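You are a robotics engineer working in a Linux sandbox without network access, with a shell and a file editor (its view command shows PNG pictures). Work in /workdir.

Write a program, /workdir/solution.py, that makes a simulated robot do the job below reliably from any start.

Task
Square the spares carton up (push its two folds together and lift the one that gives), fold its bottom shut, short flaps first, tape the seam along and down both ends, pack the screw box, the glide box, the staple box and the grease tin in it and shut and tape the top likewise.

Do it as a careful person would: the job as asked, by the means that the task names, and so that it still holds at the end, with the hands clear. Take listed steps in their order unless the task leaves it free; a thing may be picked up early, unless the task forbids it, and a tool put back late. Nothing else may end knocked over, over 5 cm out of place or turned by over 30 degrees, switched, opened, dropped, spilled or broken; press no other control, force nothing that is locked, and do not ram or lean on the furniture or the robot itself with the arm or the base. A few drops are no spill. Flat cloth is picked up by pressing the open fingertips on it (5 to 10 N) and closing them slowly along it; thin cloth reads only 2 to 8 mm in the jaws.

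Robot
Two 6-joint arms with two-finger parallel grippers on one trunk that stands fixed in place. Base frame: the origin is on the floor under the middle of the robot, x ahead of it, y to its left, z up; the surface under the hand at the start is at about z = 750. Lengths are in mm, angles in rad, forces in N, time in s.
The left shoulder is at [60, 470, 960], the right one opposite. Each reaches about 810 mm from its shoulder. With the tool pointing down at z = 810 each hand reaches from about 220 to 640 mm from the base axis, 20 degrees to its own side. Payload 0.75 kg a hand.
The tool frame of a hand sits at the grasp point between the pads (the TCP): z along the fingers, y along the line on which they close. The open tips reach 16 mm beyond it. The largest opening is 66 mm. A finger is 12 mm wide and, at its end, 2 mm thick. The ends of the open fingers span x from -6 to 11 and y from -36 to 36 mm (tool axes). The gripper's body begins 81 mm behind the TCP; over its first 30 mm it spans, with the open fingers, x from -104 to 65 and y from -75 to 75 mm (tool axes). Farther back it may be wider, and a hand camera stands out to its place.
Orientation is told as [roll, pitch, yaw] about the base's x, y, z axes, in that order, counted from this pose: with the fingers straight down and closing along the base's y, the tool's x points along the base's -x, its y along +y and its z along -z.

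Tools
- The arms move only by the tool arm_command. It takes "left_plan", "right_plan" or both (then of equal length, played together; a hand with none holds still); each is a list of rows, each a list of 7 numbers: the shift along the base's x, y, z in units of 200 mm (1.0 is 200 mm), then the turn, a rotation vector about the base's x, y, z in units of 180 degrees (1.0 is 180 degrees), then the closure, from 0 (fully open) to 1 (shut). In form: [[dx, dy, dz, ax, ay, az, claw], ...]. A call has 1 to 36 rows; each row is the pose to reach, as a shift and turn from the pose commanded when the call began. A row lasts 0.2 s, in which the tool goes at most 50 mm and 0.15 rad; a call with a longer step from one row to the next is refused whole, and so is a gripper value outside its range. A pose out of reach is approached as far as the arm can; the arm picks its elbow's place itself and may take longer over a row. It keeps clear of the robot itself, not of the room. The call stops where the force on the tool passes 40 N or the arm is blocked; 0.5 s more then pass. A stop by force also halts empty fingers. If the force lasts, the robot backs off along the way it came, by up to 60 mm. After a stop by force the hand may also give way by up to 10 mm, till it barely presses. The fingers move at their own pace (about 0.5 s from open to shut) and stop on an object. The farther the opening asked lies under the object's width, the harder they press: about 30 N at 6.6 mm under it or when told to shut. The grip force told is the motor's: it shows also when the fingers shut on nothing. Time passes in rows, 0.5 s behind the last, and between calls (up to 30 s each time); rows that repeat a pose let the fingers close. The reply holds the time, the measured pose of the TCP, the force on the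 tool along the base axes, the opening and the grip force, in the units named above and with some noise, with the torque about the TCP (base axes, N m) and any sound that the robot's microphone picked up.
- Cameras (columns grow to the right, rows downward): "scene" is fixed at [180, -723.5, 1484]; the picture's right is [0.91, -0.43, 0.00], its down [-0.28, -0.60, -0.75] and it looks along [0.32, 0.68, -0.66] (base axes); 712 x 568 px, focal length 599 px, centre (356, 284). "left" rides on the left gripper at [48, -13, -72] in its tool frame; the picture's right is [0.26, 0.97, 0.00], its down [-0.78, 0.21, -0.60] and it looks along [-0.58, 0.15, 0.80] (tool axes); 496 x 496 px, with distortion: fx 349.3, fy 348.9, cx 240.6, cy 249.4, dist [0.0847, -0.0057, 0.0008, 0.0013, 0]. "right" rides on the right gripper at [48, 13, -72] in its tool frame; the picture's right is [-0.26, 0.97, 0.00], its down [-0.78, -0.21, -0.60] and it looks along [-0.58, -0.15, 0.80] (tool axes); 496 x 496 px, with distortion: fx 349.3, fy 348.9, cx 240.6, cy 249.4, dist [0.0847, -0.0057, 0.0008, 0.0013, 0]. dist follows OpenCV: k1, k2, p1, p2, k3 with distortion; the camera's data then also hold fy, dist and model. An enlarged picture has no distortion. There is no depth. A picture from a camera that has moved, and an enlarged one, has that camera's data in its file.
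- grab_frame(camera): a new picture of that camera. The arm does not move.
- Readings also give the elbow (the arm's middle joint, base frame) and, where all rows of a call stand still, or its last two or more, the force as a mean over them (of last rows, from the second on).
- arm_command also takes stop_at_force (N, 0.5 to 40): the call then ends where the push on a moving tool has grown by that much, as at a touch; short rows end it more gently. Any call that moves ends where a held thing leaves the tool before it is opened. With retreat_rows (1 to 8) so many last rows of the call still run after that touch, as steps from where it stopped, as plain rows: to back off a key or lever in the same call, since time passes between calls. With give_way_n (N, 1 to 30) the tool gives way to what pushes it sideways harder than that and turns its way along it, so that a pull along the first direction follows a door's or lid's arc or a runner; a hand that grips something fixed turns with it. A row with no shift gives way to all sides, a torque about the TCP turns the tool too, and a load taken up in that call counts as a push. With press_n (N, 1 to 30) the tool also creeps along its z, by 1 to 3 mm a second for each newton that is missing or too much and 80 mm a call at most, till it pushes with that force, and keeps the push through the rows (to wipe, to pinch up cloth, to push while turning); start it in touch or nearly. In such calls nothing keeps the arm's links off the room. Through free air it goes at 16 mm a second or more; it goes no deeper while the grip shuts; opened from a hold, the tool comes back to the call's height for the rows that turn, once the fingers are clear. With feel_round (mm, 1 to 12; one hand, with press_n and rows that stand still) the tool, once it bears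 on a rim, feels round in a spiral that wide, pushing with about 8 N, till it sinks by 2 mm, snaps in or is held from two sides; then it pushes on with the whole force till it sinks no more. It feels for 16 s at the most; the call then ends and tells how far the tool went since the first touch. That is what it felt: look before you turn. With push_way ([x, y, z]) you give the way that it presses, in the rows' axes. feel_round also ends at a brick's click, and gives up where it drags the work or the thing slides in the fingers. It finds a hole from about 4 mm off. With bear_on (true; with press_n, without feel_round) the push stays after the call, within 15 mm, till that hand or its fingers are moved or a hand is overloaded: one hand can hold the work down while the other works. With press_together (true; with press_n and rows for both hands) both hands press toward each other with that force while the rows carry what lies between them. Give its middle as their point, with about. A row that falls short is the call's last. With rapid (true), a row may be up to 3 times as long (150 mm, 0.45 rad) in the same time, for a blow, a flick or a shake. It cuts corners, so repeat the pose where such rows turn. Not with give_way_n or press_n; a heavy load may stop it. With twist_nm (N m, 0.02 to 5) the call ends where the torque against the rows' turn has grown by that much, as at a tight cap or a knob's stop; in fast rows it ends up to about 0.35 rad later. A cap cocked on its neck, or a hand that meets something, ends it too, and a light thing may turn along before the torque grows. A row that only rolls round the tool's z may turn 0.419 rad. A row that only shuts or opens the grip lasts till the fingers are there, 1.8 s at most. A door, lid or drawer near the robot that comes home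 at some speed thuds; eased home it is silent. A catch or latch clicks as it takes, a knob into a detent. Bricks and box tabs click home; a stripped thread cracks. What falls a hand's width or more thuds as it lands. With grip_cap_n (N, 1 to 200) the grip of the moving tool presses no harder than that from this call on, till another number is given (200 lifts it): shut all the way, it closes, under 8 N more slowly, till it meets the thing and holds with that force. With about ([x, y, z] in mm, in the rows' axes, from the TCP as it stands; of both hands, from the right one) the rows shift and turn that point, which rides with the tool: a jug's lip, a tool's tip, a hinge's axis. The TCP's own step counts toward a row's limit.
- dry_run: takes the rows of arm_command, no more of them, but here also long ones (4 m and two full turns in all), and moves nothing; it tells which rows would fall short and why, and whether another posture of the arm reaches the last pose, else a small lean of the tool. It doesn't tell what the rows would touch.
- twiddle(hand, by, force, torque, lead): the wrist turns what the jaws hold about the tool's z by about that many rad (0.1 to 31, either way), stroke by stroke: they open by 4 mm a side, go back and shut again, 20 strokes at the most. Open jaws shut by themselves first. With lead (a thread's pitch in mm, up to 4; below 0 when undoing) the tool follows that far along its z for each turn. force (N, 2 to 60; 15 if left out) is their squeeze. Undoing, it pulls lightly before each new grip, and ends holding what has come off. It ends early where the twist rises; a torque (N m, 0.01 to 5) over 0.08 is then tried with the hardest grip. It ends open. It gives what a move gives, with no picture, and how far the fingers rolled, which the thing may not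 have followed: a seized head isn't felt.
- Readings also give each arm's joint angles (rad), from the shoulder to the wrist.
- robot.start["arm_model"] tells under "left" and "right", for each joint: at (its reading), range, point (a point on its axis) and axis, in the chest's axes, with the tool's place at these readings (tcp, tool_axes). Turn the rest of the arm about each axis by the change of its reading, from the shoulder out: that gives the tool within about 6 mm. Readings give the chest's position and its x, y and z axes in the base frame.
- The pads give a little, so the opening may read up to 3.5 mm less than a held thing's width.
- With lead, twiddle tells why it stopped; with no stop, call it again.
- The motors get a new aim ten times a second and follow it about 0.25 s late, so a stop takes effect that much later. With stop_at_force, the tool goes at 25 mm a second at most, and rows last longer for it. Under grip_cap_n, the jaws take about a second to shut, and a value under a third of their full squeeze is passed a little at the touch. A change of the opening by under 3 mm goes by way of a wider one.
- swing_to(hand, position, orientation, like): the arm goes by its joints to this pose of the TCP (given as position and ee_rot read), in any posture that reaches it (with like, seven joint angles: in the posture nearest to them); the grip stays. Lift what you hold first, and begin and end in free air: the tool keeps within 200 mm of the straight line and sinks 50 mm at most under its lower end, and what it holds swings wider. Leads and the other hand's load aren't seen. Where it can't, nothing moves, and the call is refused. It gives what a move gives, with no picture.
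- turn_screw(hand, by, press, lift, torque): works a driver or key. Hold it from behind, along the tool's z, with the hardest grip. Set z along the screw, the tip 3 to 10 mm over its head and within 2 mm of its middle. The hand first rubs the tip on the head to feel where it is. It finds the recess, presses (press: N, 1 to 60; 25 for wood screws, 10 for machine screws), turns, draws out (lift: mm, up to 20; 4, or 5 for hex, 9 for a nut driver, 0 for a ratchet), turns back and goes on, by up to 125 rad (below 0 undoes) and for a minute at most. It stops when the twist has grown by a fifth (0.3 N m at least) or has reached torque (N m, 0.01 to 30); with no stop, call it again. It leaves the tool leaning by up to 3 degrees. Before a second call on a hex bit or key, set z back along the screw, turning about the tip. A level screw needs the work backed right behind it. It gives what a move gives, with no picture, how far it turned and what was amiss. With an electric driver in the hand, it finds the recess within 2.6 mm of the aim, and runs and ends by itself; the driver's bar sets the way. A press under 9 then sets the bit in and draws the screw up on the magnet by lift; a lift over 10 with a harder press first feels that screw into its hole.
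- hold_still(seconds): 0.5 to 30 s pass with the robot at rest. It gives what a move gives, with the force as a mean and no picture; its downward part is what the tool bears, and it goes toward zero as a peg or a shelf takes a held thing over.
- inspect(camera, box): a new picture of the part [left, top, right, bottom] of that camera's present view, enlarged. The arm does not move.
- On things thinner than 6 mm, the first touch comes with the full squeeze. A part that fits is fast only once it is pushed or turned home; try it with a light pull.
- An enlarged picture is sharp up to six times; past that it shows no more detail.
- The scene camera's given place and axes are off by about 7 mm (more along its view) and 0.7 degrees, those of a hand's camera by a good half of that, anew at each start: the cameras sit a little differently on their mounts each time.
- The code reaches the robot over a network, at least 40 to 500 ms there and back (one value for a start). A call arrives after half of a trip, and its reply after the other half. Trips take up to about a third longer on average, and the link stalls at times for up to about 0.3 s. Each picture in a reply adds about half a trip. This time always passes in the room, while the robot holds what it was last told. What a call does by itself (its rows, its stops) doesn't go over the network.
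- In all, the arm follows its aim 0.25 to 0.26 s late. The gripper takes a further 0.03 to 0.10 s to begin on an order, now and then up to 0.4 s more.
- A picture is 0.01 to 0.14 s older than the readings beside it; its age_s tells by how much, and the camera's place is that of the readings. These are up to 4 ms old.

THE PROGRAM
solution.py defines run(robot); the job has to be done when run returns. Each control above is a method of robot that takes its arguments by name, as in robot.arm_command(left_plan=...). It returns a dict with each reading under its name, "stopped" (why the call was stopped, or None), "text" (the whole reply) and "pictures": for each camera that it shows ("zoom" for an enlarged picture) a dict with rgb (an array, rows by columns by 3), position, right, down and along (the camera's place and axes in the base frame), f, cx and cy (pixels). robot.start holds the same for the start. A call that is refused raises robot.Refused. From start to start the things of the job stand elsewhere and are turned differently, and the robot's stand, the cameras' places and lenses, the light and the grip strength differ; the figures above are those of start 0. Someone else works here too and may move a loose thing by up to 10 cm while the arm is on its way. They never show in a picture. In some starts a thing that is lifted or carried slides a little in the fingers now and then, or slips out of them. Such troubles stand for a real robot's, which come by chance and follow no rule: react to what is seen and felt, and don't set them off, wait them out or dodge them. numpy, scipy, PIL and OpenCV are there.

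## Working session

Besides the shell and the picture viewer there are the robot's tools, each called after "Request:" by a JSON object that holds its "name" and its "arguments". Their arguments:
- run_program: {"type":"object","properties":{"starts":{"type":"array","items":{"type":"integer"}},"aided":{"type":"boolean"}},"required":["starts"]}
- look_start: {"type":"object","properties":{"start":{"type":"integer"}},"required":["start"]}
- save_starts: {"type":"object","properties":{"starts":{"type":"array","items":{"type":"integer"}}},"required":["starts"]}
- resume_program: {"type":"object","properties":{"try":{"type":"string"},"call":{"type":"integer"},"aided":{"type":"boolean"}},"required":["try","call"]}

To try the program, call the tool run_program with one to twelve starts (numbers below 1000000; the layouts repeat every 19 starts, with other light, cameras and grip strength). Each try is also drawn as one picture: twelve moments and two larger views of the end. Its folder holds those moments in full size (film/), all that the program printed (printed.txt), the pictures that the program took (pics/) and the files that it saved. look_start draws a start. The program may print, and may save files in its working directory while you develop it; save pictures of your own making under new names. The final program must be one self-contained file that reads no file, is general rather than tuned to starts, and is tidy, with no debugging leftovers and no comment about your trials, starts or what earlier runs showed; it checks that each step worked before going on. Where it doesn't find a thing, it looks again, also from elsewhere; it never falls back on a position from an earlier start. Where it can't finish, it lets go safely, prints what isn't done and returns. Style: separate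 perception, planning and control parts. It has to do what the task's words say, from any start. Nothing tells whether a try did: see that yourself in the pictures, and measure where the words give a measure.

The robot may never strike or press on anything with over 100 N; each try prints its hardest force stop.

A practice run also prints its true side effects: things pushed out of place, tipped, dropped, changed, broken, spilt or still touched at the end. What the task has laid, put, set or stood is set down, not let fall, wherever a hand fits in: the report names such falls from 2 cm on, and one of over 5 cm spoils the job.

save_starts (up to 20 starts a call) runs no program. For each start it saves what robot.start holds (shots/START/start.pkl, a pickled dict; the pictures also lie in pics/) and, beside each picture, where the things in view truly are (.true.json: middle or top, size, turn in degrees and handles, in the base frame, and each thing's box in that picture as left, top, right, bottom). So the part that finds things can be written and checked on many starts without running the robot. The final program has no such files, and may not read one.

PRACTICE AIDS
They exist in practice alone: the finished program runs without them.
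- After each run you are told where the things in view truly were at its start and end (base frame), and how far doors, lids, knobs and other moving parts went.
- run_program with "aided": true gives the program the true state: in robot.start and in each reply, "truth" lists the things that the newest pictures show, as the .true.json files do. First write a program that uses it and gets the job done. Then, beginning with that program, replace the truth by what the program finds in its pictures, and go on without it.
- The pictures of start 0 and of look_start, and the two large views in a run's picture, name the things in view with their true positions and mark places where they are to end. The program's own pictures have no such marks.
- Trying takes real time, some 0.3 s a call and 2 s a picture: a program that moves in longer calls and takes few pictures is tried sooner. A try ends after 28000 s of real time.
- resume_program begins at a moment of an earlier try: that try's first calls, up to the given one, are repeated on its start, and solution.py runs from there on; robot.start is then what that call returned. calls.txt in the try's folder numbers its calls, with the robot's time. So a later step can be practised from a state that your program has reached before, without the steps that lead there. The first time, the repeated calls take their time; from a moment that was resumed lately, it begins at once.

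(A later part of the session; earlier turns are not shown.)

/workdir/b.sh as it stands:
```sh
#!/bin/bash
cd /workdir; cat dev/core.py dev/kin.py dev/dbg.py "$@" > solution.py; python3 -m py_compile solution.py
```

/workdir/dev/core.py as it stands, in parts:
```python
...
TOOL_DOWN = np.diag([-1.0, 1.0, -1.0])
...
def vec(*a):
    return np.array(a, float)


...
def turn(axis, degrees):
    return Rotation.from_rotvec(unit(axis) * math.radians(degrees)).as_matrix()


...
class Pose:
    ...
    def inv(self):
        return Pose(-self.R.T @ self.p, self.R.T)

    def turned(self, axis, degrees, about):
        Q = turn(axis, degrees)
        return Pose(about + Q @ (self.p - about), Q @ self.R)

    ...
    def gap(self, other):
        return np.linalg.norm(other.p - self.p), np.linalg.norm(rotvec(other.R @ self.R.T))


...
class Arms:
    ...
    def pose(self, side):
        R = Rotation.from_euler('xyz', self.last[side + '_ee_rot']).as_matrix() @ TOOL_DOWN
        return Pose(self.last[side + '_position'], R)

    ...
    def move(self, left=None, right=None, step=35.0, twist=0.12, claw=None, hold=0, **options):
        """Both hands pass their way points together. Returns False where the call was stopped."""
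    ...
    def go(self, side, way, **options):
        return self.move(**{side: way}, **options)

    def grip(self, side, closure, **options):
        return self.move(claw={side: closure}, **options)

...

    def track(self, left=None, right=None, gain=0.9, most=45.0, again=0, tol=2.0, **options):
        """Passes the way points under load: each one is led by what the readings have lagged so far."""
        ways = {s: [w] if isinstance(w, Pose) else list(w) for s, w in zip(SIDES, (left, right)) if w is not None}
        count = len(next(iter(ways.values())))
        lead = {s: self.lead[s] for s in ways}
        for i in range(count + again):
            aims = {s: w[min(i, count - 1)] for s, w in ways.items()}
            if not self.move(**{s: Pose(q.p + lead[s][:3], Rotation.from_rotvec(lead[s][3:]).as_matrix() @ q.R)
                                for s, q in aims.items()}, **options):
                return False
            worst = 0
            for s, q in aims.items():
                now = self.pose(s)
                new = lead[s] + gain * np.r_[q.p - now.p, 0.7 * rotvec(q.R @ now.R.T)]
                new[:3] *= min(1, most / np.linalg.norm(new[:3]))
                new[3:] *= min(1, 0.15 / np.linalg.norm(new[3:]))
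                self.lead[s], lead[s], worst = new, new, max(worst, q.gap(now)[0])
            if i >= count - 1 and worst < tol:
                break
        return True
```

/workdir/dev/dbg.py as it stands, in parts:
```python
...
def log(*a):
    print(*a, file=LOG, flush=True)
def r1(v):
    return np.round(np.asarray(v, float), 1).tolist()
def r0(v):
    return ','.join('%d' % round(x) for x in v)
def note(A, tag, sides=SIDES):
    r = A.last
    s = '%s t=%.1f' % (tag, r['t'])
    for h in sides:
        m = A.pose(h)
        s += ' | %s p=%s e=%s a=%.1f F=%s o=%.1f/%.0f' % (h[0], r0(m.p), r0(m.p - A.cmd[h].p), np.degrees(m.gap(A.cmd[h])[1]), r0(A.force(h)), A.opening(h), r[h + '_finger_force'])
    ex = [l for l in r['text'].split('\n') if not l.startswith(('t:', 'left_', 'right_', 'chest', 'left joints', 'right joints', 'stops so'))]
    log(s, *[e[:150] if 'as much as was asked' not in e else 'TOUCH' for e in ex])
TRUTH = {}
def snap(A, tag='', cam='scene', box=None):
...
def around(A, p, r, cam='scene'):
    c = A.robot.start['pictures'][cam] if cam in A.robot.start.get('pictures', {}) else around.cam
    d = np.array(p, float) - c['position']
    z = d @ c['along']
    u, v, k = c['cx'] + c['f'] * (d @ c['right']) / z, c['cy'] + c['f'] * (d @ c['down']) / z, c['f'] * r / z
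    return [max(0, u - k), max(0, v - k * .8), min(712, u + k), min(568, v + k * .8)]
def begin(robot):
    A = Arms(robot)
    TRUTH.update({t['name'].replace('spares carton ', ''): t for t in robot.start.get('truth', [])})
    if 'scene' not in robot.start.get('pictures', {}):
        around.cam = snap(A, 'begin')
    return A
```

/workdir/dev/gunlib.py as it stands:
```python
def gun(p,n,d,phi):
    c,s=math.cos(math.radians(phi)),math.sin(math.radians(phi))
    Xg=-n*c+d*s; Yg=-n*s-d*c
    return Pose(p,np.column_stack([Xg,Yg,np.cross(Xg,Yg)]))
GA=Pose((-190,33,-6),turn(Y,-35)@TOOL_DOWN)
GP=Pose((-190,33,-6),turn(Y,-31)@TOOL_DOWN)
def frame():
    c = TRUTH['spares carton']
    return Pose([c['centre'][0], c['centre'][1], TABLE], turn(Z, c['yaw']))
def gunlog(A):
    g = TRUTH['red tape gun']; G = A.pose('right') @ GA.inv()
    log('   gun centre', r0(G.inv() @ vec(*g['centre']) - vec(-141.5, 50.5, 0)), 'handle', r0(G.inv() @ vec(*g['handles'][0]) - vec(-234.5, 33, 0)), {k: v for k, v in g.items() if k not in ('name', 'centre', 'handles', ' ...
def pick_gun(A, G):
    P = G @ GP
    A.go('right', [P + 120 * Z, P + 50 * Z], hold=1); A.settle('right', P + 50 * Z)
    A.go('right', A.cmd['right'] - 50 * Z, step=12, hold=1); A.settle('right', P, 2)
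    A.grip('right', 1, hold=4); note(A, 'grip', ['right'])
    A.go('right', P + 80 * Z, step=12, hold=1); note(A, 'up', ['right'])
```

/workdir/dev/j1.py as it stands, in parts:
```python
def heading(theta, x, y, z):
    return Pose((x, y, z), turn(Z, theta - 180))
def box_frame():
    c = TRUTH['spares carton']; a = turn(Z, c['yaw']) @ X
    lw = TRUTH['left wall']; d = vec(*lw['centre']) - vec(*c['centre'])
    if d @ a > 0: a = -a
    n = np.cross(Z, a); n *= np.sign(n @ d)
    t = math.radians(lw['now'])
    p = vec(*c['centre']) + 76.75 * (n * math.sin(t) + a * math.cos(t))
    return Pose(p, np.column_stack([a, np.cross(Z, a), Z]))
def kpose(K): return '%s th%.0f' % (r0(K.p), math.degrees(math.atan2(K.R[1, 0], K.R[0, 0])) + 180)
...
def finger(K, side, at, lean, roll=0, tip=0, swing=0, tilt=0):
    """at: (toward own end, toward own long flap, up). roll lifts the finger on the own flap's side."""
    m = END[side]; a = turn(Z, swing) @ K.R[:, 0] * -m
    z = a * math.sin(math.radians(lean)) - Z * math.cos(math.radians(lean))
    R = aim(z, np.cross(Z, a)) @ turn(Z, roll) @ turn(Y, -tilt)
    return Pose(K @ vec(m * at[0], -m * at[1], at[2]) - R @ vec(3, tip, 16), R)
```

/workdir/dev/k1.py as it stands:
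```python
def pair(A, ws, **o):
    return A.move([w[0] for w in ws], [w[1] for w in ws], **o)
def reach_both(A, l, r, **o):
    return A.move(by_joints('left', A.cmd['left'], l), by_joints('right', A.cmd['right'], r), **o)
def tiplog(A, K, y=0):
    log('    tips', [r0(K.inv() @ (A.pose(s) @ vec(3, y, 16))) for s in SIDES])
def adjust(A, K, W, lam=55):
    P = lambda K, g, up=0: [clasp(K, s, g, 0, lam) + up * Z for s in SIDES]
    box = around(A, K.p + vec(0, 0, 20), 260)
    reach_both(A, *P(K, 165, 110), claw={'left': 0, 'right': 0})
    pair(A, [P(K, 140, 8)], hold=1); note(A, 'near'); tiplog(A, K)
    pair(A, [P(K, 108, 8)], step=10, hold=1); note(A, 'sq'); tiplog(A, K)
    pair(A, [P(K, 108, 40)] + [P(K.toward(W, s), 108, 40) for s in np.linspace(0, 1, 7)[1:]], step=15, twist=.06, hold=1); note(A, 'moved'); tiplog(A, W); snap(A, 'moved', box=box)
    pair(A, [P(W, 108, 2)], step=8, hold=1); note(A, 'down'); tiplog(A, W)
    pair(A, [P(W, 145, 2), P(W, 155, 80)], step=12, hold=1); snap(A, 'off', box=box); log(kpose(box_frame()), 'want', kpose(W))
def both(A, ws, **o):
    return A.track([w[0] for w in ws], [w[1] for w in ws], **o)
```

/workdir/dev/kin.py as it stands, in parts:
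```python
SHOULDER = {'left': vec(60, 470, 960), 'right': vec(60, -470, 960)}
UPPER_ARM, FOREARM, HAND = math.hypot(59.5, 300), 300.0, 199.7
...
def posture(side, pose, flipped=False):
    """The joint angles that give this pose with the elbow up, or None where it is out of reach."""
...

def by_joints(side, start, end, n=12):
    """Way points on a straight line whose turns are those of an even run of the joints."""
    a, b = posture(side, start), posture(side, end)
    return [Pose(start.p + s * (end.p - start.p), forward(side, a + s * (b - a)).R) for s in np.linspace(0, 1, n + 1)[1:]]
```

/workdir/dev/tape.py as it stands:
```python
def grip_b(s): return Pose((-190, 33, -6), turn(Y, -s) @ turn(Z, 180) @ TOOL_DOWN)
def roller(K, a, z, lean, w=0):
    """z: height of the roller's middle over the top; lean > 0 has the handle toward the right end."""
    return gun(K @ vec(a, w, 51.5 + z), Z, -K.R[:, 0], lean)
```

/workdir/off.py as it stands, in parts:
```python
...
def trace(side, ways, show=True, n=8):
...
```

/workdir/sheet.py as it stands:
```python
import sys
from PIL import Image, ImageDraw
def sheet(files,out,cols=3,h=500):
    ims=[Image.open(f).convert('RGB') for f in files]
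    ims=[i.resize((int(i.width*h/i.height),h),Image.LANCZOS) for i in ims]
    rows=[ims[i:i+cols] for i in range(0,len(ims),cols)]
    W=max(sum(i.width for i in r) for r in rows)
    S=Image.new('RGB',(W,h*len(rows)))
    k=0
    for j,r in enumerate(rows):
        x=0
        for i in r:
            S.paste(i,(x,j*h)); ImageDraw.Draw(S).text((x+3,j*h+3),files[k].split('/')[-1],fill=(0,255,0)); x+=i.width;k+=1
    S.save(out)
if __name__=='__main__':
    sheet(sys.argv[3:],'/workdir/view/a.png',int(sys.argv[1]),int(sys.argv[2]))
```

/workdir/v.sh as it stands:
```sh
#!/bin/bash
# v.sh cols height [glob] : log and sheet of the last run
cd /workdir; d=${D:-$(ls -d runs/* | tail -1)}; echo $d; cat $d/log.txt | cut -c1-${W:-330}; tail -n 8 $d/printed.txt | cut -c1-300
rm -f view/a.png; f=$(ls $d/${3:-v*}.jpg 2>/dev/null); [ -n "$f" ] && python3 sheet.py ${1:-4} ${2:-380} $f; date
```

```bash
cd /workdir; python3 - <<'E'
s=open('dev/core.py').read()
s=s.replace("again=0, tol=2.0, **options):","again=0, tol=2.0, free=None, **options):")
s=s.replace("""                new = lead[s] + gain * np.r_[q.p - now.p, 0.7""","""                miss = q.p - now.p
                if free is not None:
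                    miss -= free * (miss @ free)
                new = lead[s] + gain * np.r_[miss, 0.7""").replace("max(worst, q.gap(now)[0])","max(worst, np.linalg.norm(miss))")
open('dev/core.py','w').write(s)
E
cat >> dev/tape.py <<'E'
def reach(A, side, pose, **o):
    return A.go(side, by_joints(side, A.cmd[side], pose), **o)
def gun_true(A, K, H):
    g = TRUTH['red tape gun']; G = A.pose('right') @ H.inv()
    c, h = G.inv() @ vec(*g['centre']) - vec(-141.5, 50.5, 0), G.inv() @ vec(*g['handles'][0]) - vec(-234.5, 33, 0)
    log('    read roller', r0(K.inv() @ G.p - vec(0, 0, 51.5)), 'true~', r0(K.inv() @ (G @ (c + (c - h) * 1.5)) - vec(0, 0, 51.5)), 'centre', r0(c), 'handle', r0(h), 'M', r1(A.last['right_moment']))
def hold_seam(A, K):
    reach(A, 'left', finger(K, 'left', (25, 0, 135), 44), claw={'left': 0})
    A.track(left=[finger(K, 'left', (25, 0, z), 44) for z in (120, 80, 55)], step=12, free=Z)
    A.go('left', A.cmd['left'] - 32 * Z, step=10, hold=1); note(A, 'hold', ['left']); tiplog(A, K)
def take_gun(A, G):
    P = G @ grip_b(12)
    reach(A, 'right', P + 120 * Z, claw={'right': 0})
    A.track(right=[P + 45 * Z, P + 15 * Z, P], step=12, again=1)
    A.grip('right', 1, hold=3); note(A, 'grip', ['right'])
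    A.go('right', [G @ grip_b(15) + 25 * Z, G @ grip_b(28) + 80 * Z, G @ grip_b(42) + 160 * Z, G @ grip_b(52) + 260 * Z], step=20, hold=1); note(A, 'up', ['right'])
E
cat > dev/k5.py <<'E'
def run(robot):
    A = begin(robot); A.claw = {'left': 1, 'right': 1}
    snap(A, 'a'); K = box_frame(); log(kpose(K)); box = around(A, K.p + vec(0, 0, 70), 260)
    A.move(A.cmd['left'] + vec(-30, 60, 40), A.cmd['right'] + vec(0, -150, 50))
    take_gun(A, Pose((600.5, -580.5, 779))); H = grip_b(52); snap(A, 'gun'); gun_true(A, K, H); snap(A, 'cam', 'right')
    reach(A, 'right', roller(K, 175, 60, 35) @ H)
    hold_seam(A, K); snap(A, 'hold', box=box); gun_true(A, K, H); snap(A, 'cam', 'right')
E
./b.sh dev/j1.py dev/k1.py dev/tape.py dev/k5.py
```

```text
(no output)
```

Request:
{"name": "resume_program", "arguments": {"try": "043_start16", "call": 62, "aided": true}}

```text
start 16: the program crashed; ended at 149 s after 12 calls; force stops 0; side effects: tape gun is still touched; picture: runs/044_start16/film.png
truly, at the start (base frame, mm): spares carton middle [421.0, -57.0, 752.0], turned -90.0 degrees; screw box middle [372.0, 225.0, 771.0], turned 2.0 degrees; spares carton inside top [379.0, -57.0, 828.0], turned -90.0 degrees; glide box middle [460.0, 333.0, 781.0], turned 2.0 degrees; staple box middle [464.0, 231.0, 768.0], turned 2.0 degrees; grease tin middle [368.0, 329.0, 774.0], turned 2.0 degrees; spares carton front bottom flap middle [335.0, -57.0, 752.0], turned to 0.0 degrees (shut 90.0, open 0.0); spares carton left bottom flap middle [338.0, -22.0, 758.0], turned to 0.0 degrees (shut 90.0, open 0.0); spares carton back bottom flap middle [335.0, -207.0, 761.0], turned to 0.0 degrees (shut 90.0, open 0.0); spares carton left wall middle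 [421.0, -22.0, 758.0], turned to 2.0 degrees (shut 90.0, open 0.0); spares carton back wall middle [421.0, -207.0, 761.0], turned to 178.0 degrees (shut 90.0, open 0.0); spares carton front top flap middle [507.0, -57.0, 752.0], turned to 0.0 degrees (shut 90.0, open 0.0); spares carton left top flap middle [503.0, -22.0, 758.0], turned to 0.0 degrees (shut 90.0, open 0.0); spares carton back top flap middle [508.0, -207.0, 761.0], turned to 0.0 degrees (shut 90.0, open 0.0); picking tray middle [416.0, 279.0, 757.0], turned 2.0 degrees; screw middle [636.0, 24.0, 821.0], turned -90.0 degrees
truly, at the end (base frame, mm): spares carton middle [288.0, -138.0, 874.0], turned -79.0 degrees; screw box middle [372.0, 225.0, 771.0], turned 2.0 degrees; spares carton inside top [363.0, -124.0, 916.0], turned -79.0 degrees; glide box middle [460.0, 333.0, 781.0], turned 2.0 degrees; staple box middle [464.0, 231.0, 768.0], turned 2.0 degrees; grease tin middle [368.0, 329.0, 774.0], turned 2.0 degrees; red tape gun middle [444.0, -512.0, 1057.0], turned 4.0 degrees; spares carton left bottom flap middle [346.0, -40.0, 949.0], turned to 35.2 degrees (shut 90.0, open 0.0); spares carton left wall middle [343.0, -18.0, 874.0], turned to 86.7 degrees (shut 90.0, open 0.0); spares carton left top flap middle [343.0, -18.0, 792.0], turned to 0.0 degrees (shut 90.0, open 0.0); spares carton front bottom flap middle [288.0, -138.0, 960.0], turned to 0.1 degrees (shut 90.0, open 0.0); spares carton back bottom flap middle [440.0, -118.0, 960.0], turned to 0.0 degrees (shut 90.0, open 0.0); spares carton back wall middle [440.0, -118.0, 874.0], turned to 93.3 degrees (shut 90.0, open 0.0); spares carton front top flap middle [288.0, -138.0, 788.0], turned to 1.3 degrees (shut 90.0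, open 0.0); spares carton back top flap middle [439.0, -118.0, 788.0], turned to 1.5 degrees (shut 90.0, open 0.0); spares carton right bottom flap middle [382.0, -216.0, 950.0], turned to 34.9 degrees (shut 90.0, open 0.0)
truly, parts that move: spares carton front bottom flap turns from 90 (shut) to 0 (open) degrees: 0 at the start, 0 to 0.1 on the way, 0.1 at the end; spares carton left bottom flap turns from 90 (shut) to 0 (open) degrees: 0 at the start, 0 to 73.6 on the way, 35.2 at the end; spares carton back bottom flap turns from 90 (shut) to 0 (open) degrees: 0 at the start, 0 to 0 on the way, 0 at the end; spares carton left wall turns from 90 (shut) to 0 (open) degrees: 2 at the start, 2 to 90.9 on the way, 86.7 at the end; spares carton back wall turns from 90 (shut) to 0 (open) degrees: 178 at the start, 89.1 to 178 on the way, 93.3 at the end; spares carton front top flap turns from 90 (shut) to 0 (open) degrees: 0 at the start, -0.3 to 4.2 on the way, 1.3 at the end; spares carton left top flap turns from 90 (shut) to 0 (open) degrees: 0 at the start, 0 to 0 on the way, 0 at the end; spares carton back top flap turns from 90 (shut) to 0 (open) degrees: 0 at the start, 0 to 1.5 on the way, 1.5 at the end
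Traceback (most recent call last):
  File "solution.py", line 330, in run
    reach(A, 'right', roller(K, 175, 60, 35) @ H)
                      ~~~~~~^^^^^^^^^^^^^^^^
  File "solution.py", line 308, in roller
    return gun(K @ vec(a, w, 51.5 + z), Z, -K.R[:, 0], lean)
           ^^^
NameError: name 'gun' is not defined. Did you mean: 'run'?
```

```bash
cd /workdir; ./v.sh 3 450 'v0[2-9]*'; tail -n 3 runs/044*/calls.txt | cut -c1-200
```

```text
runs/044_start16
  snap 1 begin bbf=0 bw=89.9 fbf=0.1 ftf=-0.3 lbf=35.4 ltf=0 lw=90.1 rbf=35.1 rtf=-0 rw=90.1 | ton 305,-118,909 y-89 t89
  snap 2 a bbf=0 bw=89.9 fbf=0.1 ftf=-0.3 lbf=35.4 ltf=0 lw=90.1 rbf=35.1 rtf=-0 rw=90.1 | ton 305,-118,909 y-89 t89
382,-117,909 th91
grip t=143.2 | r p=411,-549,772 e=-3,9,10 a=2.7 F=0,1,2 o=21.9/33
up t=147.1 | r p=405,-536,1026 e=-5,11,-7 a=4.6 F=2,1,-11 o=21.9/33
  snap 3 gun bbf=0 btf=1.5 bw=93.3 fbf=0.1 ftf=1.3 lbf=35.2 ltf=0 lw=86.7 rbf=34.9 | ton 288,-138,874 y-79 t90 | gun 443,-512,1057 y4 t32
    read roller 449,207,61 true~ 442,174,174 centre -12,4,28 handle 7,5,-27 M [-0.2, -0.0, -0.2]
  snap 4 cam bbf=0 btf=1.5 bw=93.3 fbf=0.1 ftf=1.3 lbf=35.2 ltf=0 lw=86.7 rbf=34.9 | ton 288,-138,874 y-79 t90 | gun 443,-512,1057 y4 t32
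  File "solution.py", line 330, in run
    reach(A, 'right', roller(K, 175, 60, 35) @ H)
                      ~~~~~~^^^^^^^^^^^^^^^^
  File "solution.py", line 308, in roller
    return gun(K @ vec(a, w, 51.5 + z), Z, -K.R[:, 0], lean)
           ^^^
NameError: name 'gun' is not defined. Did you mean: 'run'?
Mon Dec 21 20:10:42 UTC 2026
72 147.1 s arm_command
73 147.6 s grab_frame
74 148.3 s grab_frame
```

View /workdir/view/a.png

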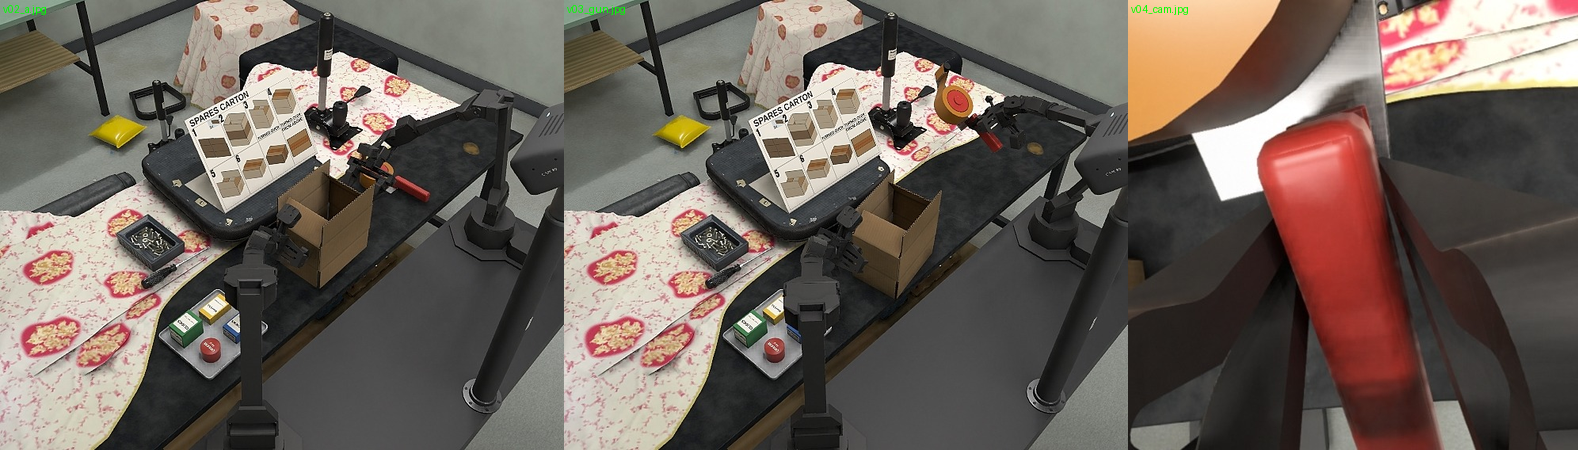

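```bash
cd /workdir; tail -n 1 runs/043*/calls.txt; cat > /tmp/t.py <<'E'
import sys; sys.path.insert(0,'/workdir')
from off import *
TRUTH={}
exec(open('/workdir/dev/j1.py').read()); exec(open('/workdir/dev/tape.py').read())
path=[(160,40,35),(150,-50,35),(110,-50,35),(110,0,35),(90,5,25),(0,5,0),(-100,5,-35),(-115,0,-48),(-115,-52,-48),(-135,-45,-20),(-150,40,-10)]
def ga(s): return Pose((-190,33,-6),turn(Y,-s)@TOOL_DOWN)
for th in (130,115,100):
 for x,y in ((385,-140),(330,-150),(402,-160)):
  K=heading(th,x,y,874)
  print(th,x,y,[(s,np.round(trace('right',[roller(K,*p)@grip_b(s) for p in path],False),2).tolist()) for s in (0,12,25,35,45)])
K=heading(130,385,-140,874)
trace('right',[roller(K,*p)@grip_b(15) for p in path])
trace('right',[roller(K,*p)@ga(0) for p in path])
E
python3 /tmp/t.py
```

```text
108 211.2 s inspect
130 385 -140 [(0, [-1.79, 0.25]), (12, [-2.08, 0.64]), (25, [0.81, 0.5]), (35, [0.75, 0.27]), (45, [0.66, 0.19])]
130 330 -150 [(0, [-1.83, 0.24]), (12, [-2.08, 0.76]), (25, [0.83, 0.52]), (35, [0.77, 0.26]), (45, [0.63, 0.19])]
130 402 -160 [(0, [-1.73, 0.26]), (12, [-2.04, 0.84]), (25, [0.86, 0.59]), (35, [0.81, 0.29]), (45, [0.73, 0.19])]
115 385 -140 [(0, [-2.02, 0.19]), (12, [-2.26, 0.5]), (25, [0.54, 0.67]), (35, [0.42, 0.26]), (45, [-9.0, 0.22])]
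115 330 -150 [(0, [-2.01, 0.23]), (12, [-2.23, 0.66]), (25, [0.58, 0.66]), (35, [0.48, 0.3]), (45, [-9.0, 0.19])]
115 402 -160 [(0, [-1.96, 0.19]), (12, [-2.22, 0.52]), (25, [0.6, 0.61]), (35, [0.51, 0.25]), (45, [0.29, 0.18])]
100 385 -140 [(0, [-2.26, 0.16]), (12, [-2.52, 0.33]), (25, [-9.0, 1.03]), (35, [-9.0, 0.36]), (45, [-9.0, 0.27])]
100 330 -150 [(0, [-2.21, 0.15]), (12, [-2.42, 0.23]), (25, [-9.0, 0.64]), (35, [-9.0, 0.39]), (45, [-9.0, 0.32])]
100 402 -160 [(0, [-2.2, 0.18]), (12, [-2.44, 0.44]), (25, [-9.0, 0.94]), (35, [-9.0, 0.34]), (45, [-9.0, 0.37])]
0 [ 580. -363. 1102.] 434 [-0.1   0.17  0.    1.74  1.56  0.92 -1.21]
1 [ 573. -355. 1012.] 397 [-0.08  0.29  0.    1.91  1.78  0.93 -1.57]
2 [ 548. -325. 1012.] 371 [-0.    0.22  0.    2.02  1.87  0.88 -1.64]
3 [ 548. -325. 1062.] 387 [-0.    0.13  0.    1.95  1.74  0.84 -1.43]
4 [ 518. -290. 1089.] 371 [ 0.12 -0.02  0.    2.02  1.73  0.68 -1.52]
5 [ 411. -161. 1120.] 347 [ 0.74 -0.23  0.    2.12  3.75  0.07 -3.74]
6 [ 273.    3. 1105.] 419 [ 1.45  0.11  0.    1.81  4.7   0.87 -5.06]
7 [ 239.   43. 1077.] 445 [ 1.55  0.29  0.    1.69  4.67  1.03 -5.2 ]
8 [ 239.   43. 1025.] 430 [ 1.55  0.37  0.    1.76  4.58  1.04 -5.02]
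9 [ 281.   -7. 1070.] 392 [ 1.4   0.1   0.    1.93  4.59  0.77 -4.66]
10 [ 293.  -21. 1158.] 423 [ 1.34 -0.04  0.    1.79  4.9   0.67 -4.93]
0 [ 580. -363. 1102.] 394 [-0.06  0.15  0.    1.92  2.04  0.88  1.5 ]
1 [ 573. -355. 1012.] 364 [-0.04  0.32  0.    2.05  2.24  1.02  1.19]
2 [ 548. -325. 1012.] 339 [0.05 0.26 0.   2.15 2.35 1.01 1.11]
3 [ 548. -325. 1062.] 350 [0.05 0.14 0.   2.1  2.26 0.9  1.26]
4 [ 518. -290. 1089.] 335 [0.17 0.01 0.   2.16 2.34 0.78 1.07]
5 [ 411. -161. 1120.] 312 [ 0.74 -0.18  0.    2.26  3.23  0.51 -0.07]
6 [ 273.    3. 1105.] 379 [ 1.4   0.1   0.    1.99  4.18  0.84 -1.46]
7 [ 239.   43. 1077.] 403 [ 1.5   0.25  0.    1.88  4.24  0.94 -1.69]
8 [ 239.   43. 1025.] 391 [ 1.5   0.35  0.    1.93  4.15  1.02 -1.53]
9 [ 281.   -7. 1070.] 359 [ 1.37  0.14  0.    2.07  4.07  0.89 -1.05]
10 [ 293.  -21. 1158.] 386 [ 1.33 -0.03  0.    1.96  4.27  0.71 -1.19]
```

```bash
cd /workdir; python3 - <<'E'
s=open('dev/tape.py').read()
s=s[:s.index('def take_gun')]
s='''def gun(p, n, d, phi):
    c, s = math.cos(math.radians(phi)), math.sin(math.radians(phi))
    Xg = -n * c + d * s; Yg = -n * s - d * c
    return Pose(p, np.column_stack([Xg, Yg, np.cross(Xg, Yg)]))
'''+s.replace('(-190, 33, -6)','(-200, 33, -4)')+'''def take_gun(A, G):
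    P = G @ grip_b(8)
    reach(A, 'right', P + 120 * Z, claw={'right': 0})
    A.track(right=[P + 45 * Z, P + 15 * Z, P], step=12, again=1)
    A.grip('right', 1, hold=5, grip_cap_n=12); note(A, 'grip', ['right'])
    C = A.cmd['right']; nose = G @ vec(0, 0, -29)
    A.go('right', [Pose(C.turned(G.R[:, 1], d, nose).p, C.R) for d in (15, 30, 45)] + [Pose(C.turned(G.R[:, 1], 45, nose).p + 50 * Z, C.R)], step=15, hold=3); note(A, 'droop', ['right'])
    A.grip('right', 1, hold=3, grip_cap_n=200); note(A, 'firm', ['right'])
'''
open('dev/tape.py','w').write(s)
E
sed -i 's/^    reach(A, .right., roller(K, 175, 60, 35) @ H)/    A.go("right", A.cmd["right"] + 100 * Z); reach(A, "right", roller(K, 175, 60, 35) @ H)/' dev/k5.py
./b.sh dev/j1.py dev/k1.py dev/tape.py dev/k5.py
```

```text
(no output)
```

Request:
{"name": "resume_program", "arguments": {"try": "043_start16", "call": 108, "aided": true}}

```text
start 16: the program crashed; ended at 243 s after 14 calls; force stops 0; side effects: tape gun is still touched; picture: runs/045_start16/film.png
truly, at the start (base frame, mm): spares carton middle [421.0, -57.0, 752.0], turned -90.0 degrees; screw box middle [372.0, 225.0, 771.0], turned 2.0 degrees; spares carton inside top [379.0, -57.0, 828.0], turned -90.0 degrees; glide box middle [460.0, 333.0, 781.0], turned 2.0 degrees; staple box middle [464.0, 231.0, 768.0], turned 2.0 degrees; grease tin middle [368.0, 329.0, 774.0], turned 2.0 degrees; spares carton front bottom flap middle [335.0, -57.0, 752.0], turned to 0.0 degrees (shut 90.0, open 0.0); spares carton left bottom flap middle [338.0, -22.0, 758.0], turned to 0.0 degrees (shut 90.0, open 0.0); spares carton back bottom flap middle [335.0, -207.0, 761.0], turned to 0.0 degrees (shut 90.0, open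 0.0); spares carton left wall middle [421.0, -22.0, 758.0], turned to 2.0 degrees (shut 90.0, open 0.0); spares carton back wall middle [421.0, -207.0, 761.0], turned to 178.0 degrees (shut 90.0, open 0.0); spares carton front top flap middle [507.0, -57.0, 752.0], turned to 0.0 degrees (shut 90.0, open 0.0); spares carton left top flap middle [503.0, -22.0, 758.0], turned to 0.0 degrees (shut 90.0, open 0.0); spares carton back top flap middle [508.0, -207.0, 761.0], turned to 0.0 degrees (shut 90.0, open 0.0); picking tray middle [416.0, 279.0, 757.0], turned 2.0 degrees; screw middle [636.0, 24.0, 821.0], turned -90.0 degrees
truly, at the end (base frame, mm): spares carton middle [332.0, -194.0, 874.0], turned -43.0 degrees; screw box middle [372.0, 225.0, 771.0], turned 2.0 degrees; glide box middle [460.0, 333.0, 781.0], turned 2.0 degrees; staple box middle [464.0, 231.0, 768.0], turned 2.0 degrees; grease tin middle [368.0, 329.0, 774.0], turned 2.0 degrees; red tape gun middle [517.0, -527.0, 1010.0], turned 1.0 degrees; spares carton back bottom flap middle [420.0, -105.0, 947.0], turned to 48.9 degrees (shut 90.0, open 0.0); spares carton left bottom flap middle [332.0, -89.0, 915.0], turned to 94.1 degrees (shut 90.0, open 0.0); spares carton front bottom flap middle [352.0, -173.0, 947.0], turned to 48.8 degrees (shut 90.0, open 0.0); spares carton left wall middle [305.0, -62.0, 874.0], turned to 88.6 degrees (shut 90.0, open 0.0); spares carton back wall middle [440.0, -84.0, 874.0], turned to 91.4 degrees (shut 90.0, open 0.0); spares carton right bottom flap middle [440.0, -189.0, 917.0], turned to 91.5 degrees (shut 90.0, open 0.0); spares carton left top flap middle [305.0, -62.0, 792.0], turned to 0.0 degrees (shut 90.0, open 0.0); spares carton back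 top flap middle [440.0, -84.0, 788.0], turned to 0.5 degrees (shut 90.0, open 0.0); spares carton front top flap middle [333.0, -192.0, 788.0], turned to 2.1 degrees (shut 90.0, open 0.0); spares carton right top flap middle [468.0, -216.0, 792.0], turned to -0.0 degrees (shut 90.0, open 0.0)
truly, parts that move: spares carton front bottom flap turns from 90 (shut) to 0 (open) degrees: 0 at the start, -3.1 to 90.6 on the way, 48.8 at the end; spares carton left bottom flap turns from 90 (shut) to 0 (open) degrees: 0 at the start, 0 to 165.9 on the way, 94.1 at the end; spares carton back bottom flap turns from 90 (shut) to 0 (open) degrees: 0 at the start, -3.3 to 90.5 on the way, 48.9 at the end; spares carton left wall turns from 90 (shut) to 0 (open) degrees: 2 at the start, 2 to 90.1 on the way, 88.6 at the end; spares carton back wall turns from 90 (shut) to 0 (open) degrees: 178 at the start, 89.9 to 178 on the way, 91.4 at the end; spares carton front top flap turns from 90 (shut) to 0 (open) degrees: 0 at the start, -0.3 to 3.7 on the way, 2.1 at the end; spares carton left top flap turns from 90 (shut) to 0 (open) degrees: 0 at the start, 0 to 0 on the way, 0 at the end; spares carton back top flap turns from 90 (shut) to 0 (open) degrees: 0 at the start, -1 to 2.1 on the way, 0.5 at the end
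Traceback (most recent call last):
  File "solution.py", line 336, in run
    A.go("right", A.cmd["right"] + 100 * Z); reach(A, "right", roller(K, 175, 60, 35) @ H)
                                             ~~~~~^^^^^^^^^^^^^^^^^^^^^^^^^^^^^^^^^^^^^^^^
  File "solution.py", line 314, in reach
    return A.go(side, by_joints(side, A.cmd[side], pose), **o)
                      ~~~~~~~~~^^^^^^^^^^^^^^^^^^^^^^^^^
  File "solution.py", line 223, in by_joints
    return [Pose(start.p + s * (end.p - start.p), forward(side, a + s * (b - a)).R) for s in np.linspace(0, 1, n + 1)[1:]]
                                                                         ~~^~~
TypeError: unsupported operand type(s) for -: 'NoneType' and 'float'
```

```bash
cd /workdir; ./v.sh 3 450 'v0[2-9]*'; tail -n 1 runs/045*/calls.txt | cut -c1-200
```

```text
runs/045_start16
  snap 1 begin bbf=48.9 btf=0.5 bw=91.4 fbf=48.8 ftf=2.1 lbf=94.1 ltf=0 lw=88.6 rbf=91.5 rtf=-0 rw=88.6 | ton 332,-194,874 y-43 t90
  snap 2 a bbf=48.9 btf=0.5 bw=91.4 fbf=48.8 ftf=2.1 lbf=94.1 ltf=0 lw=88.6 rbf=91.5 rtf=-0 rw=88.6 | ton 332,-194,874 y-43 t90
386,-139,874 th137
grip t=232.9 | r p=400,-547,773 e=1,-1,14 a=2.2 F=0,0,3 o=22.0/10
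droop t=237.7 | r p=460,-547,944 e=-5,0,-5 a=3.8 F=2,-1,-11 o=22.3/10
firm t=239.4 | r p=460,-547,944 e=-4,0,-4 a=3.8 F=1,0,-11 o=21.6/31
  snap 3 gun bbf=48.9 btf=0.5 bw=91.4 fbf=48.8 ftf=2.1 lbf=94.1 ltf=0 lw=88.6 rbf=91.5 rw=88.6 | ton 332,-194,874 y-43 t90 | gun 513,-527,910 y1 t43
    read roller 456,-174,-125 true~ 466,-163,-115 centre 3,2,11 handle 3,2,7 M [-0.3, 0.0, 0.0]
  snap 4 cam bbf=48.9 btf=0.5 bw=91.4 fbf=48.8 ftf=2.1 lbf=94.1 ltf=0 lw=88.6 rbf=91.5 tk=720 | ton 332,-194,874 y-43 t90 | gun 513,-527,911 y1 t43
                                             ~~~~~^^^^^^^^^^^^^^^^^^^^^^^^^^^^^^^^^^^^^^^^
  File "solution.py", line 314, in reach
    return A.go(side, by_joints(side, A.cmd[side], pose), **o)
                      ~~~~~~~~~^^^^^^^^^^^^^^^^^^^^^^^^^
  File "solution.py", line 223, in by_joints
    return [Pose(start.p + s * (end.p - start.p), forward(side, a + s * (b - a)).R) for s in np.linspace(0, 1, n + 1)[1:]]
                                                                         ~~^~~
TypeError: unsupported operand type(s) for -: 'NoneType' and 'float'
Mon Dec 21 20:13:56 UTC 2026
122 242.3 s arm_command
```

View /workdir/view/a.png

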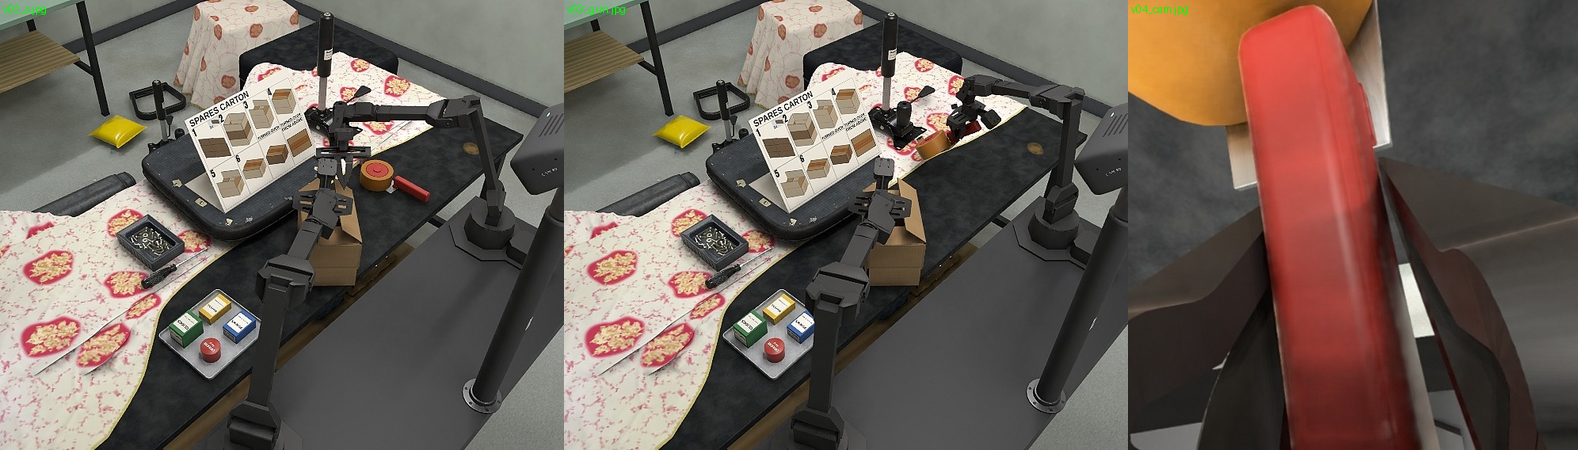

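```bash
cd /workdir; python3 - <<'E'
s=open('dev/kin.py').read()
s=s.replace('''    a, b = posture(side, start), posture(side, end)
''','''    a, b = (posture(side, within_reach(side, pose)) for pose in (start, end))
''').replace('''def by_joints(''','''def within_reach(side, pose, most=600.0):
    arm = pose.p - HAND * pose.R[:, 2] - SHOULDER[side]
    return pose - arm * max(0, 1 - most / np.linalg.norm(arm))


def by_joints(''')
open('dev/kin.py','w').write(s)
E
cat > dev/k5.py <<'E'
def run(robot):
    A = begin(robot); A.claw = {'left': 1, 'right': 1}
    K = box_frame(); log(kpose(K)); box = around(A, K.p + vec(0, 0, 50), 200)
    H = Pose((-3, -2, -8)) @ grip_b(50); u = K.R[:, 0]
    W = lambda *k: roller(K, *k) @ H
    reach(A, 'right', W(160, 20, 28))
    hold_seam(A, K); snap(A, 'hold', box=box); gun_true(A, K, H); snap(A, 'cam', 'left')
    def go(ws, free=None, pic=True, **o):
        ok = A.track(right=[W(*w) for w in ws], free=free, step=10, **o); note(A, 'go', ['right'])
        if pic: snap(A, 'go', box=box); gun_true(A, K, H)
        assert ok
    go([(150, -20, 35), (140, -55, 35)], again=1)
    go([(120, -55, 35), (105, -55, 35)], u)
    go([(105, -35, 35), (105, -12, 35)], u)
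    go([(112, 8, 35), (105, 20, 32)], u)
    snap(A, 'cam', 'left')
    go([(90, 5, 28)], Z, pic=False)
    go([(70, -5, 20), (45, -5, 12), (25, -5, 8)], Z)
    snap(A, 'cam', 'left')
    A.go('left', [A.pose('left') + 30 * Z, finger(K, 'left', (75, 45, 100), 45, 0, 0, -40), finger(K, 'left', (70, 60, 75), 45, 0, 0, -60)], claw={'left': 1})
    A.track(left=[finger(K, 'left', (70, 60, z), 45, 0, 0, -60) for z in (70, 55)], step=12, free=Z)
    A.go('left', A.cmd['left'] - 32 * Z, step=10, hold=1); note(A, 'hold', ['left']); tiplog(A, K); snap(A, 'side', box=box)
    go([(0, -5, 0), (-30, -5, -10), (-60, -5, -20), (-90, -5, -30)], Z)
    go([(-112, -3, -42), (-122, -10, -48)], Z)
    go([(-112, -22, -48), (-105, -35, -48)], u)
    go([(-105, -58, -48)], u)
    go([(-110, -58, -32), (-125, -50, -15)], u)
    go([(-155, -20, -15), (-150, 50, -5)])
E
./b.sh dev/j1.py dev/k1.py dev/tape.py dev/k5.py
```

```text
(no output)
```

Request:
{"name": "resume_program", "arguments": {"try": "045_start16", "call": 122, "aided": true}}

```text
start 16: the program ran to its end; ended at 329 s after 54 calls; force stops 0; side effects: carton front bottom is still touched; tape gun is still touched; carton back bottom is still touched; picture: runs/046_start16/film.png
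truly, at the start (base frame, mm): spares carton middle [421.0, -57.0, 752.0], turned -90.0 degrees; screw box middle [372.0, 225.0, 771.0], turned 2.0 degrees; spares carton inside top [379.0, -57.0, 828.0], turned -90.0 degrees; glide box middle [460.0, 333.0, 781.0], turned 2.0 degrees; staple box middle [464.0, 231.0, 768.0], turned 2.0 degrees; grease tin middle [368.0, 329.0, 774.0], turned 2.0 degrees; spares carton front bottom flap middle [335.0, -57.0, 752.0], turned to 0.0 degrees (shut 90.0, open 0.0); spares carton left bottom flap middle [338.0, -22.0, 758.0], turned to 0.0 degrees (shut 90.0, open 0.0); spares carton back bottom flap middle [335.0, -207.0, 761.0], turned to 0.0 degrees (shut 90.0, open 0.0); spares carton left wall middle [421.0, -22.0, 758.0], turned to 2.0 degrees (shut 90.0, open 0.0); spares carton back wall middle [421.0, -207.0, 761.0], turned to 178.0 degrees (shut 90.0, open 0.0); spares carton front top flap middle [507.0, -57.0, 752.0], turned to 0.0 degrees (shut 90.0, open 0.0); spares carton left top flap middle [503.0, -22.0, 758.0], turned to 0.0 degrees (shut 90.0, open 0.0); spares carton back top flap middle [508.0, -207.0, 761.0], turned to 0.0 degrees (shut 90.0, open 0.0); picking tray middle [416.0, 279.0, 757.0], turned 2.0 degrees; screw middle [636.0, 24.0, 821.0], turned -90.0 degrees
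truly, at the end (base frame, mm): spares carton middle [342.0, -136.0, 873.0], turned -72.0 degrees; screw box middle [372.0, 225.0, 771.0], turned 2.0 degrees; spares carton inside top [415.0, -112.0, 915.0], turned -72.0 degrees; glide box middle [460.0, 333.0, 781.0], turned 2.0 degrees; staple box middle [464.0, 231.0, 768.0], turned 2.0 degrees; grease tin middle [368.0, 329.0, 774.0], turned 2.0 degrees; spares carton left bottom flap middle [392.0, -38.0, 915.0], turned to 93.9 degrees (shut 90.0, open 0.0); spares carton left wall middle [378.0, -2.0, 873.0], turned to 92.4 degrees (shut 90.0, open 0.0); spares carton front bottom flap middle [378.0, -124.0, 921.0], turned to 90.4 degrees (shut 90.0, open 0.0); spares carton back bottom flap middle [450.0, -93.0, 927.0], turned to 81.3 degrees (shut 90.0, open 0.0); red tape gun middle [301.0, -68.0, 1110.0], turned -113.0 degrees; spares carton back wall middle [485.0, -81.0, 872.0], turned to 87.6 degrees (shut 90.0, open 0.0); spares carton right bottom flap middle [435.0, -179.0, 916.0], turned to 91.4 degrees (shut 90.0, open 0.0); spares carton left top flap middle [378.0, -3.0, 791.0], turned to 0.0 degrees (shut 90.0, open 0.0); spares carton front top flap middle [336.0, -138.0, 787.0], turned to -7.3 degrees (shut 90.0, open 0.0); spares carton right wall middle [449.0, -215.0, 873.0], turned to 92.4 degrees (shut 90.0, open 0.0)
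truly, parts that move: spares carton front bottom flap turns from 90 (shut) to 0 (open) degrees: 0 at the start, 0 to 90.5 on the way, 90.4 at the end; spares carton left bottom flap turns from 90 (shut) to 0 (open) degrees: 0 at the start, 0 to 94.1 on the way, 93.9 at the end; spares carton back bottom flap turns from 90 (shut) to 0 (open) degrees: 0 at the start, 0 to 89.3 on the way, 81.3 at the end; spares carton left wall turns from 90 (shut) to 0 (open) degrees: 2 at the start, 2 to 92.5 on the way, 92.4 at the end; spares carton back wall turns from 90 (shut) to 0 (open) degrees: 178 at the start, 87.5 to 178 on the way, 87.6 at the end; spares carton front top flap turns from 90 (shut) to 0 (open) degrees: 0 at the start, -7.4 to 2.1 on the way, -7.3 at the end; spares carton left top flap turns from 90 (shut) to 0 (open) degrees: 0 at the start, 0 to 0 on the way, 0 at the end; spares carton back top flap turns from 90 (shut) to 0 (open) degrees: 0 at the start, 0 to 12.2 on the way, 12.2 at the end
```

```bash
cd /workdir; W=230 ./v.sh 5 290 'v*' | sed 's/ l[tb]f=[^ ]*//g; s/ r[tb]f=[^ ]*//g; s/ [bf]tf=[^ ]*//g; s/ [br]w=[^ ]*//g'
```

```text
runs/046_start16
  snap 1 begin bbf=48.9 fbf=48.8 lw=88.6 | ton 332,-194,874 y-43 t90 | gun 515,-527,1009 y1 t44
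386,-139,874 th137
hold t=262.1 | l p=361,-122,943 e=3,-4,33 a=3.4 F=1,-2,14 o=66.0/0
    tips ['-20,-4,56', '281,20,230']
  snap 2 hold bbf=88.5 fbf=89.9 lw=88.6 | ton 332,-194,874 y-43 t90 | gun 580,-332,1052 y155 t85
    read roller 163,-13,30 true~ 158,-28,28 centre 3,0,5 handle 3,2,-1 M [-0.0, -0.3, -0.1]
  snap 3 cam bbf=88.7 fbf=90.1 lw=88.6 | ton 332,-194,874 y-43 t90 | gun 580,-332,1052 y155 t85
go t=268.6 | r p=600,-322,1018 e=5,-4,-9 a=5.9 F=23,-1,-3 o=22.2/31
  snap 4 go bbf=89.1 fbf=90.4 lw=88.6 | ton 332,-194,874 y-43 t90 | gun 573,-318,957 y146 t90
    read roller 139,-3,-55 true~ 132,-12,-55 centre 2,-2,2 handle 0,0,-3 M [-0.2, -0.0, 0.2]
go t=272.0 | r p=583,-312,1020 e=11,-19,-6 a=4.6 F=23,-4,-3 o=22.2/31
  snap 5 go bbf=89.1 fbf=90.4 lw=88.6 | ton 332,-193,874 y-43 t90 | gun 560,-310,957 y144 t90
    read roller 124,-1,-58 true~ 128,-12,-61 centre 1,0,3 handle 1,-3,-2 M [-0.7, -0.3, 0.3]
go t=275.6 | r p=583,-308,1068 e=9,-18,3 a=4.0 F=-10,-4,-9 o=22.5/33
  snap 6 go bbf=89.2 fbf=90.4 lw=88.6 | ton 332,-193,874 y-43 t90 | gun 561,-306,1005 y144 t90
    read roller 120,1,-8 true~ 127,-9,-13 centre 1,2,3 handle 1,-3,-2 M [-0.3, -0.8, -0.1]
go t=279.2 | r p=574,-288,1092 e=7,-1,-4 a=5.2 F=22,1,1 o=22.6/32
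  snap 7 go bbf=89.3 fbf=90.4 lw=88.6 | ton 332,-193,874 y-43 t90 | gun 549,-288,1029 y149 t88
    read roller 98,5,17 true~ 105,-10,13 centre 1,1,4 handle 2,-3,-3 M [0.1, 0.2, 0.2]
  snap 8 cam bbf=89.3 fbf=90.4 lw=88.6 | ton 332,-193,874 y-43 t90 | gun 549,-288,1029 y149 t88
go t=282.2 | r p=549,-274,1100 e=7,0,1 a=5.7 F=18,2,2 o=22.0/31
go t=288.1 | r p=455,-187,1132 e=6,1,11 a=4.9 F=12,5,7 o=21.8/31
  snap 9 go bbf=89.3 fbf=90.5 lw=88.6 | ton 332,-193,874 y-43 t90 | gun 447,-209,1066 y180 t81
    read roller 25,1,9 true~ 18,-30,8 centre 2,-2,9 handle 2,2,-5 M [0.1, 0.6, 0.2]
  snap 10 cam bbf=89.3 fbf=90.5 lw=88.6 | ton 332,-193,874 y-43 t90 | gun 446,-209,1066 y180 t81
hold t=297.2 | l p=382,-41,947 e=-5,-6,36 a=3.3 F=-3,5,20 o=0.1/25
    tips ['-65,61,60', '80,19,243']
  snap 11 side bbf=81.3 fbf=90.4 lw=92.5 | ton 340,-136,874 y-72 t90 | gun 445,-209,1066 y-177 t81
go t=307.2 | r p=273,-18,1122 e=0,0,6 a=4.5 F=-1,-12,-9 o=21.7/30
  snap 12 go bbf=81.3 fbf=90.4 lw=92.4 | ton 341,-136,873 y-72 t90 | gun 296,-70,1078 y-64 t81
    read roller -90,0,5 true~ -89,-35,3 centre 3,4,10 handle 3,7,-6 M [0.4, 0.2, 0.2]
go t=312.2 | r p=210,42,1083 e=0,1,5 a=4.4 F=1,-16,-9 o=21.7/30
  snap 13 go bbf=81.3 fbf=90.4 lw=92.4 | ton 341,-136,873 y-72 t90 | gun 240,-18,1057 y-57 t83
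    read roller -122,1,-1 true~ -121,-35,-4 centre 3,4,11 handle 4,6,-6 M [0.4, 0.3, 0.3]
go t=315.6 | r p=220,31,1050 e=-1,3,-5 a=5.0 F=-1,19,-3 o=21.7/30
  snap 14 go bbf=81.3 fbf=90.4 lw=92.4 | ton 341,-136,873 y-72 t90 | gun 251,-29,1026 y-57 t83
    read roller -106,-2,-33 true~ -105,-37,-33 centre 2,5,10 handle 3,7,-6 M [0.1, 0.3, -0.2]
go t=317.8 | r p=220,29,1034 e=-1,1,3 a=4.9 F=0,9,-2 o=21.7/30
  snap 15 go bbf=81.3 fbf=90.4 lw=92.4 | ton 341,-136,873 y-72 t90 | gun 251,-31,1008 y-57 t83
    read roller -107,-2,-51 true~ -105,-38,-52 centre 3,4,10 handle 4,6,-7 M [0.1, 0.3, -0.2]
go t=322.6 | r p=287,-27,1082 e=2,4,2 a=5.1 F=4,15,-1 o=21.7/30
  snap 16 go bbf=81.3 fbf=90.4 lw=92.4 | ton 342,-136,873 y-72 t90 | gun 301,-71,1027 y-82 t79
    read roller -124,0,-48 true~ -123,-35,-48 centre 2,4,11 handle 2,7,-6 M [-0.0, 0.0, -0.2]
go t=327.8 | r p=296,-30,1170 e=4,8,-4 a=6.2 F=1,0,-10 o=21.7/30
  snap 17 go bbf=81.3 fbf=90.4 lw=92.4 | ton 342,-136,873 y-72 t90 | gun 301,-68,1110 y-113 t78
    read roller -150,2,39 true~ -149,-36,40 centre 1,3,12 handle 2,6,-6 M [0.3, -0.2, 0.0]
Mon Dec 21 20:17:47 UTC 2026
```

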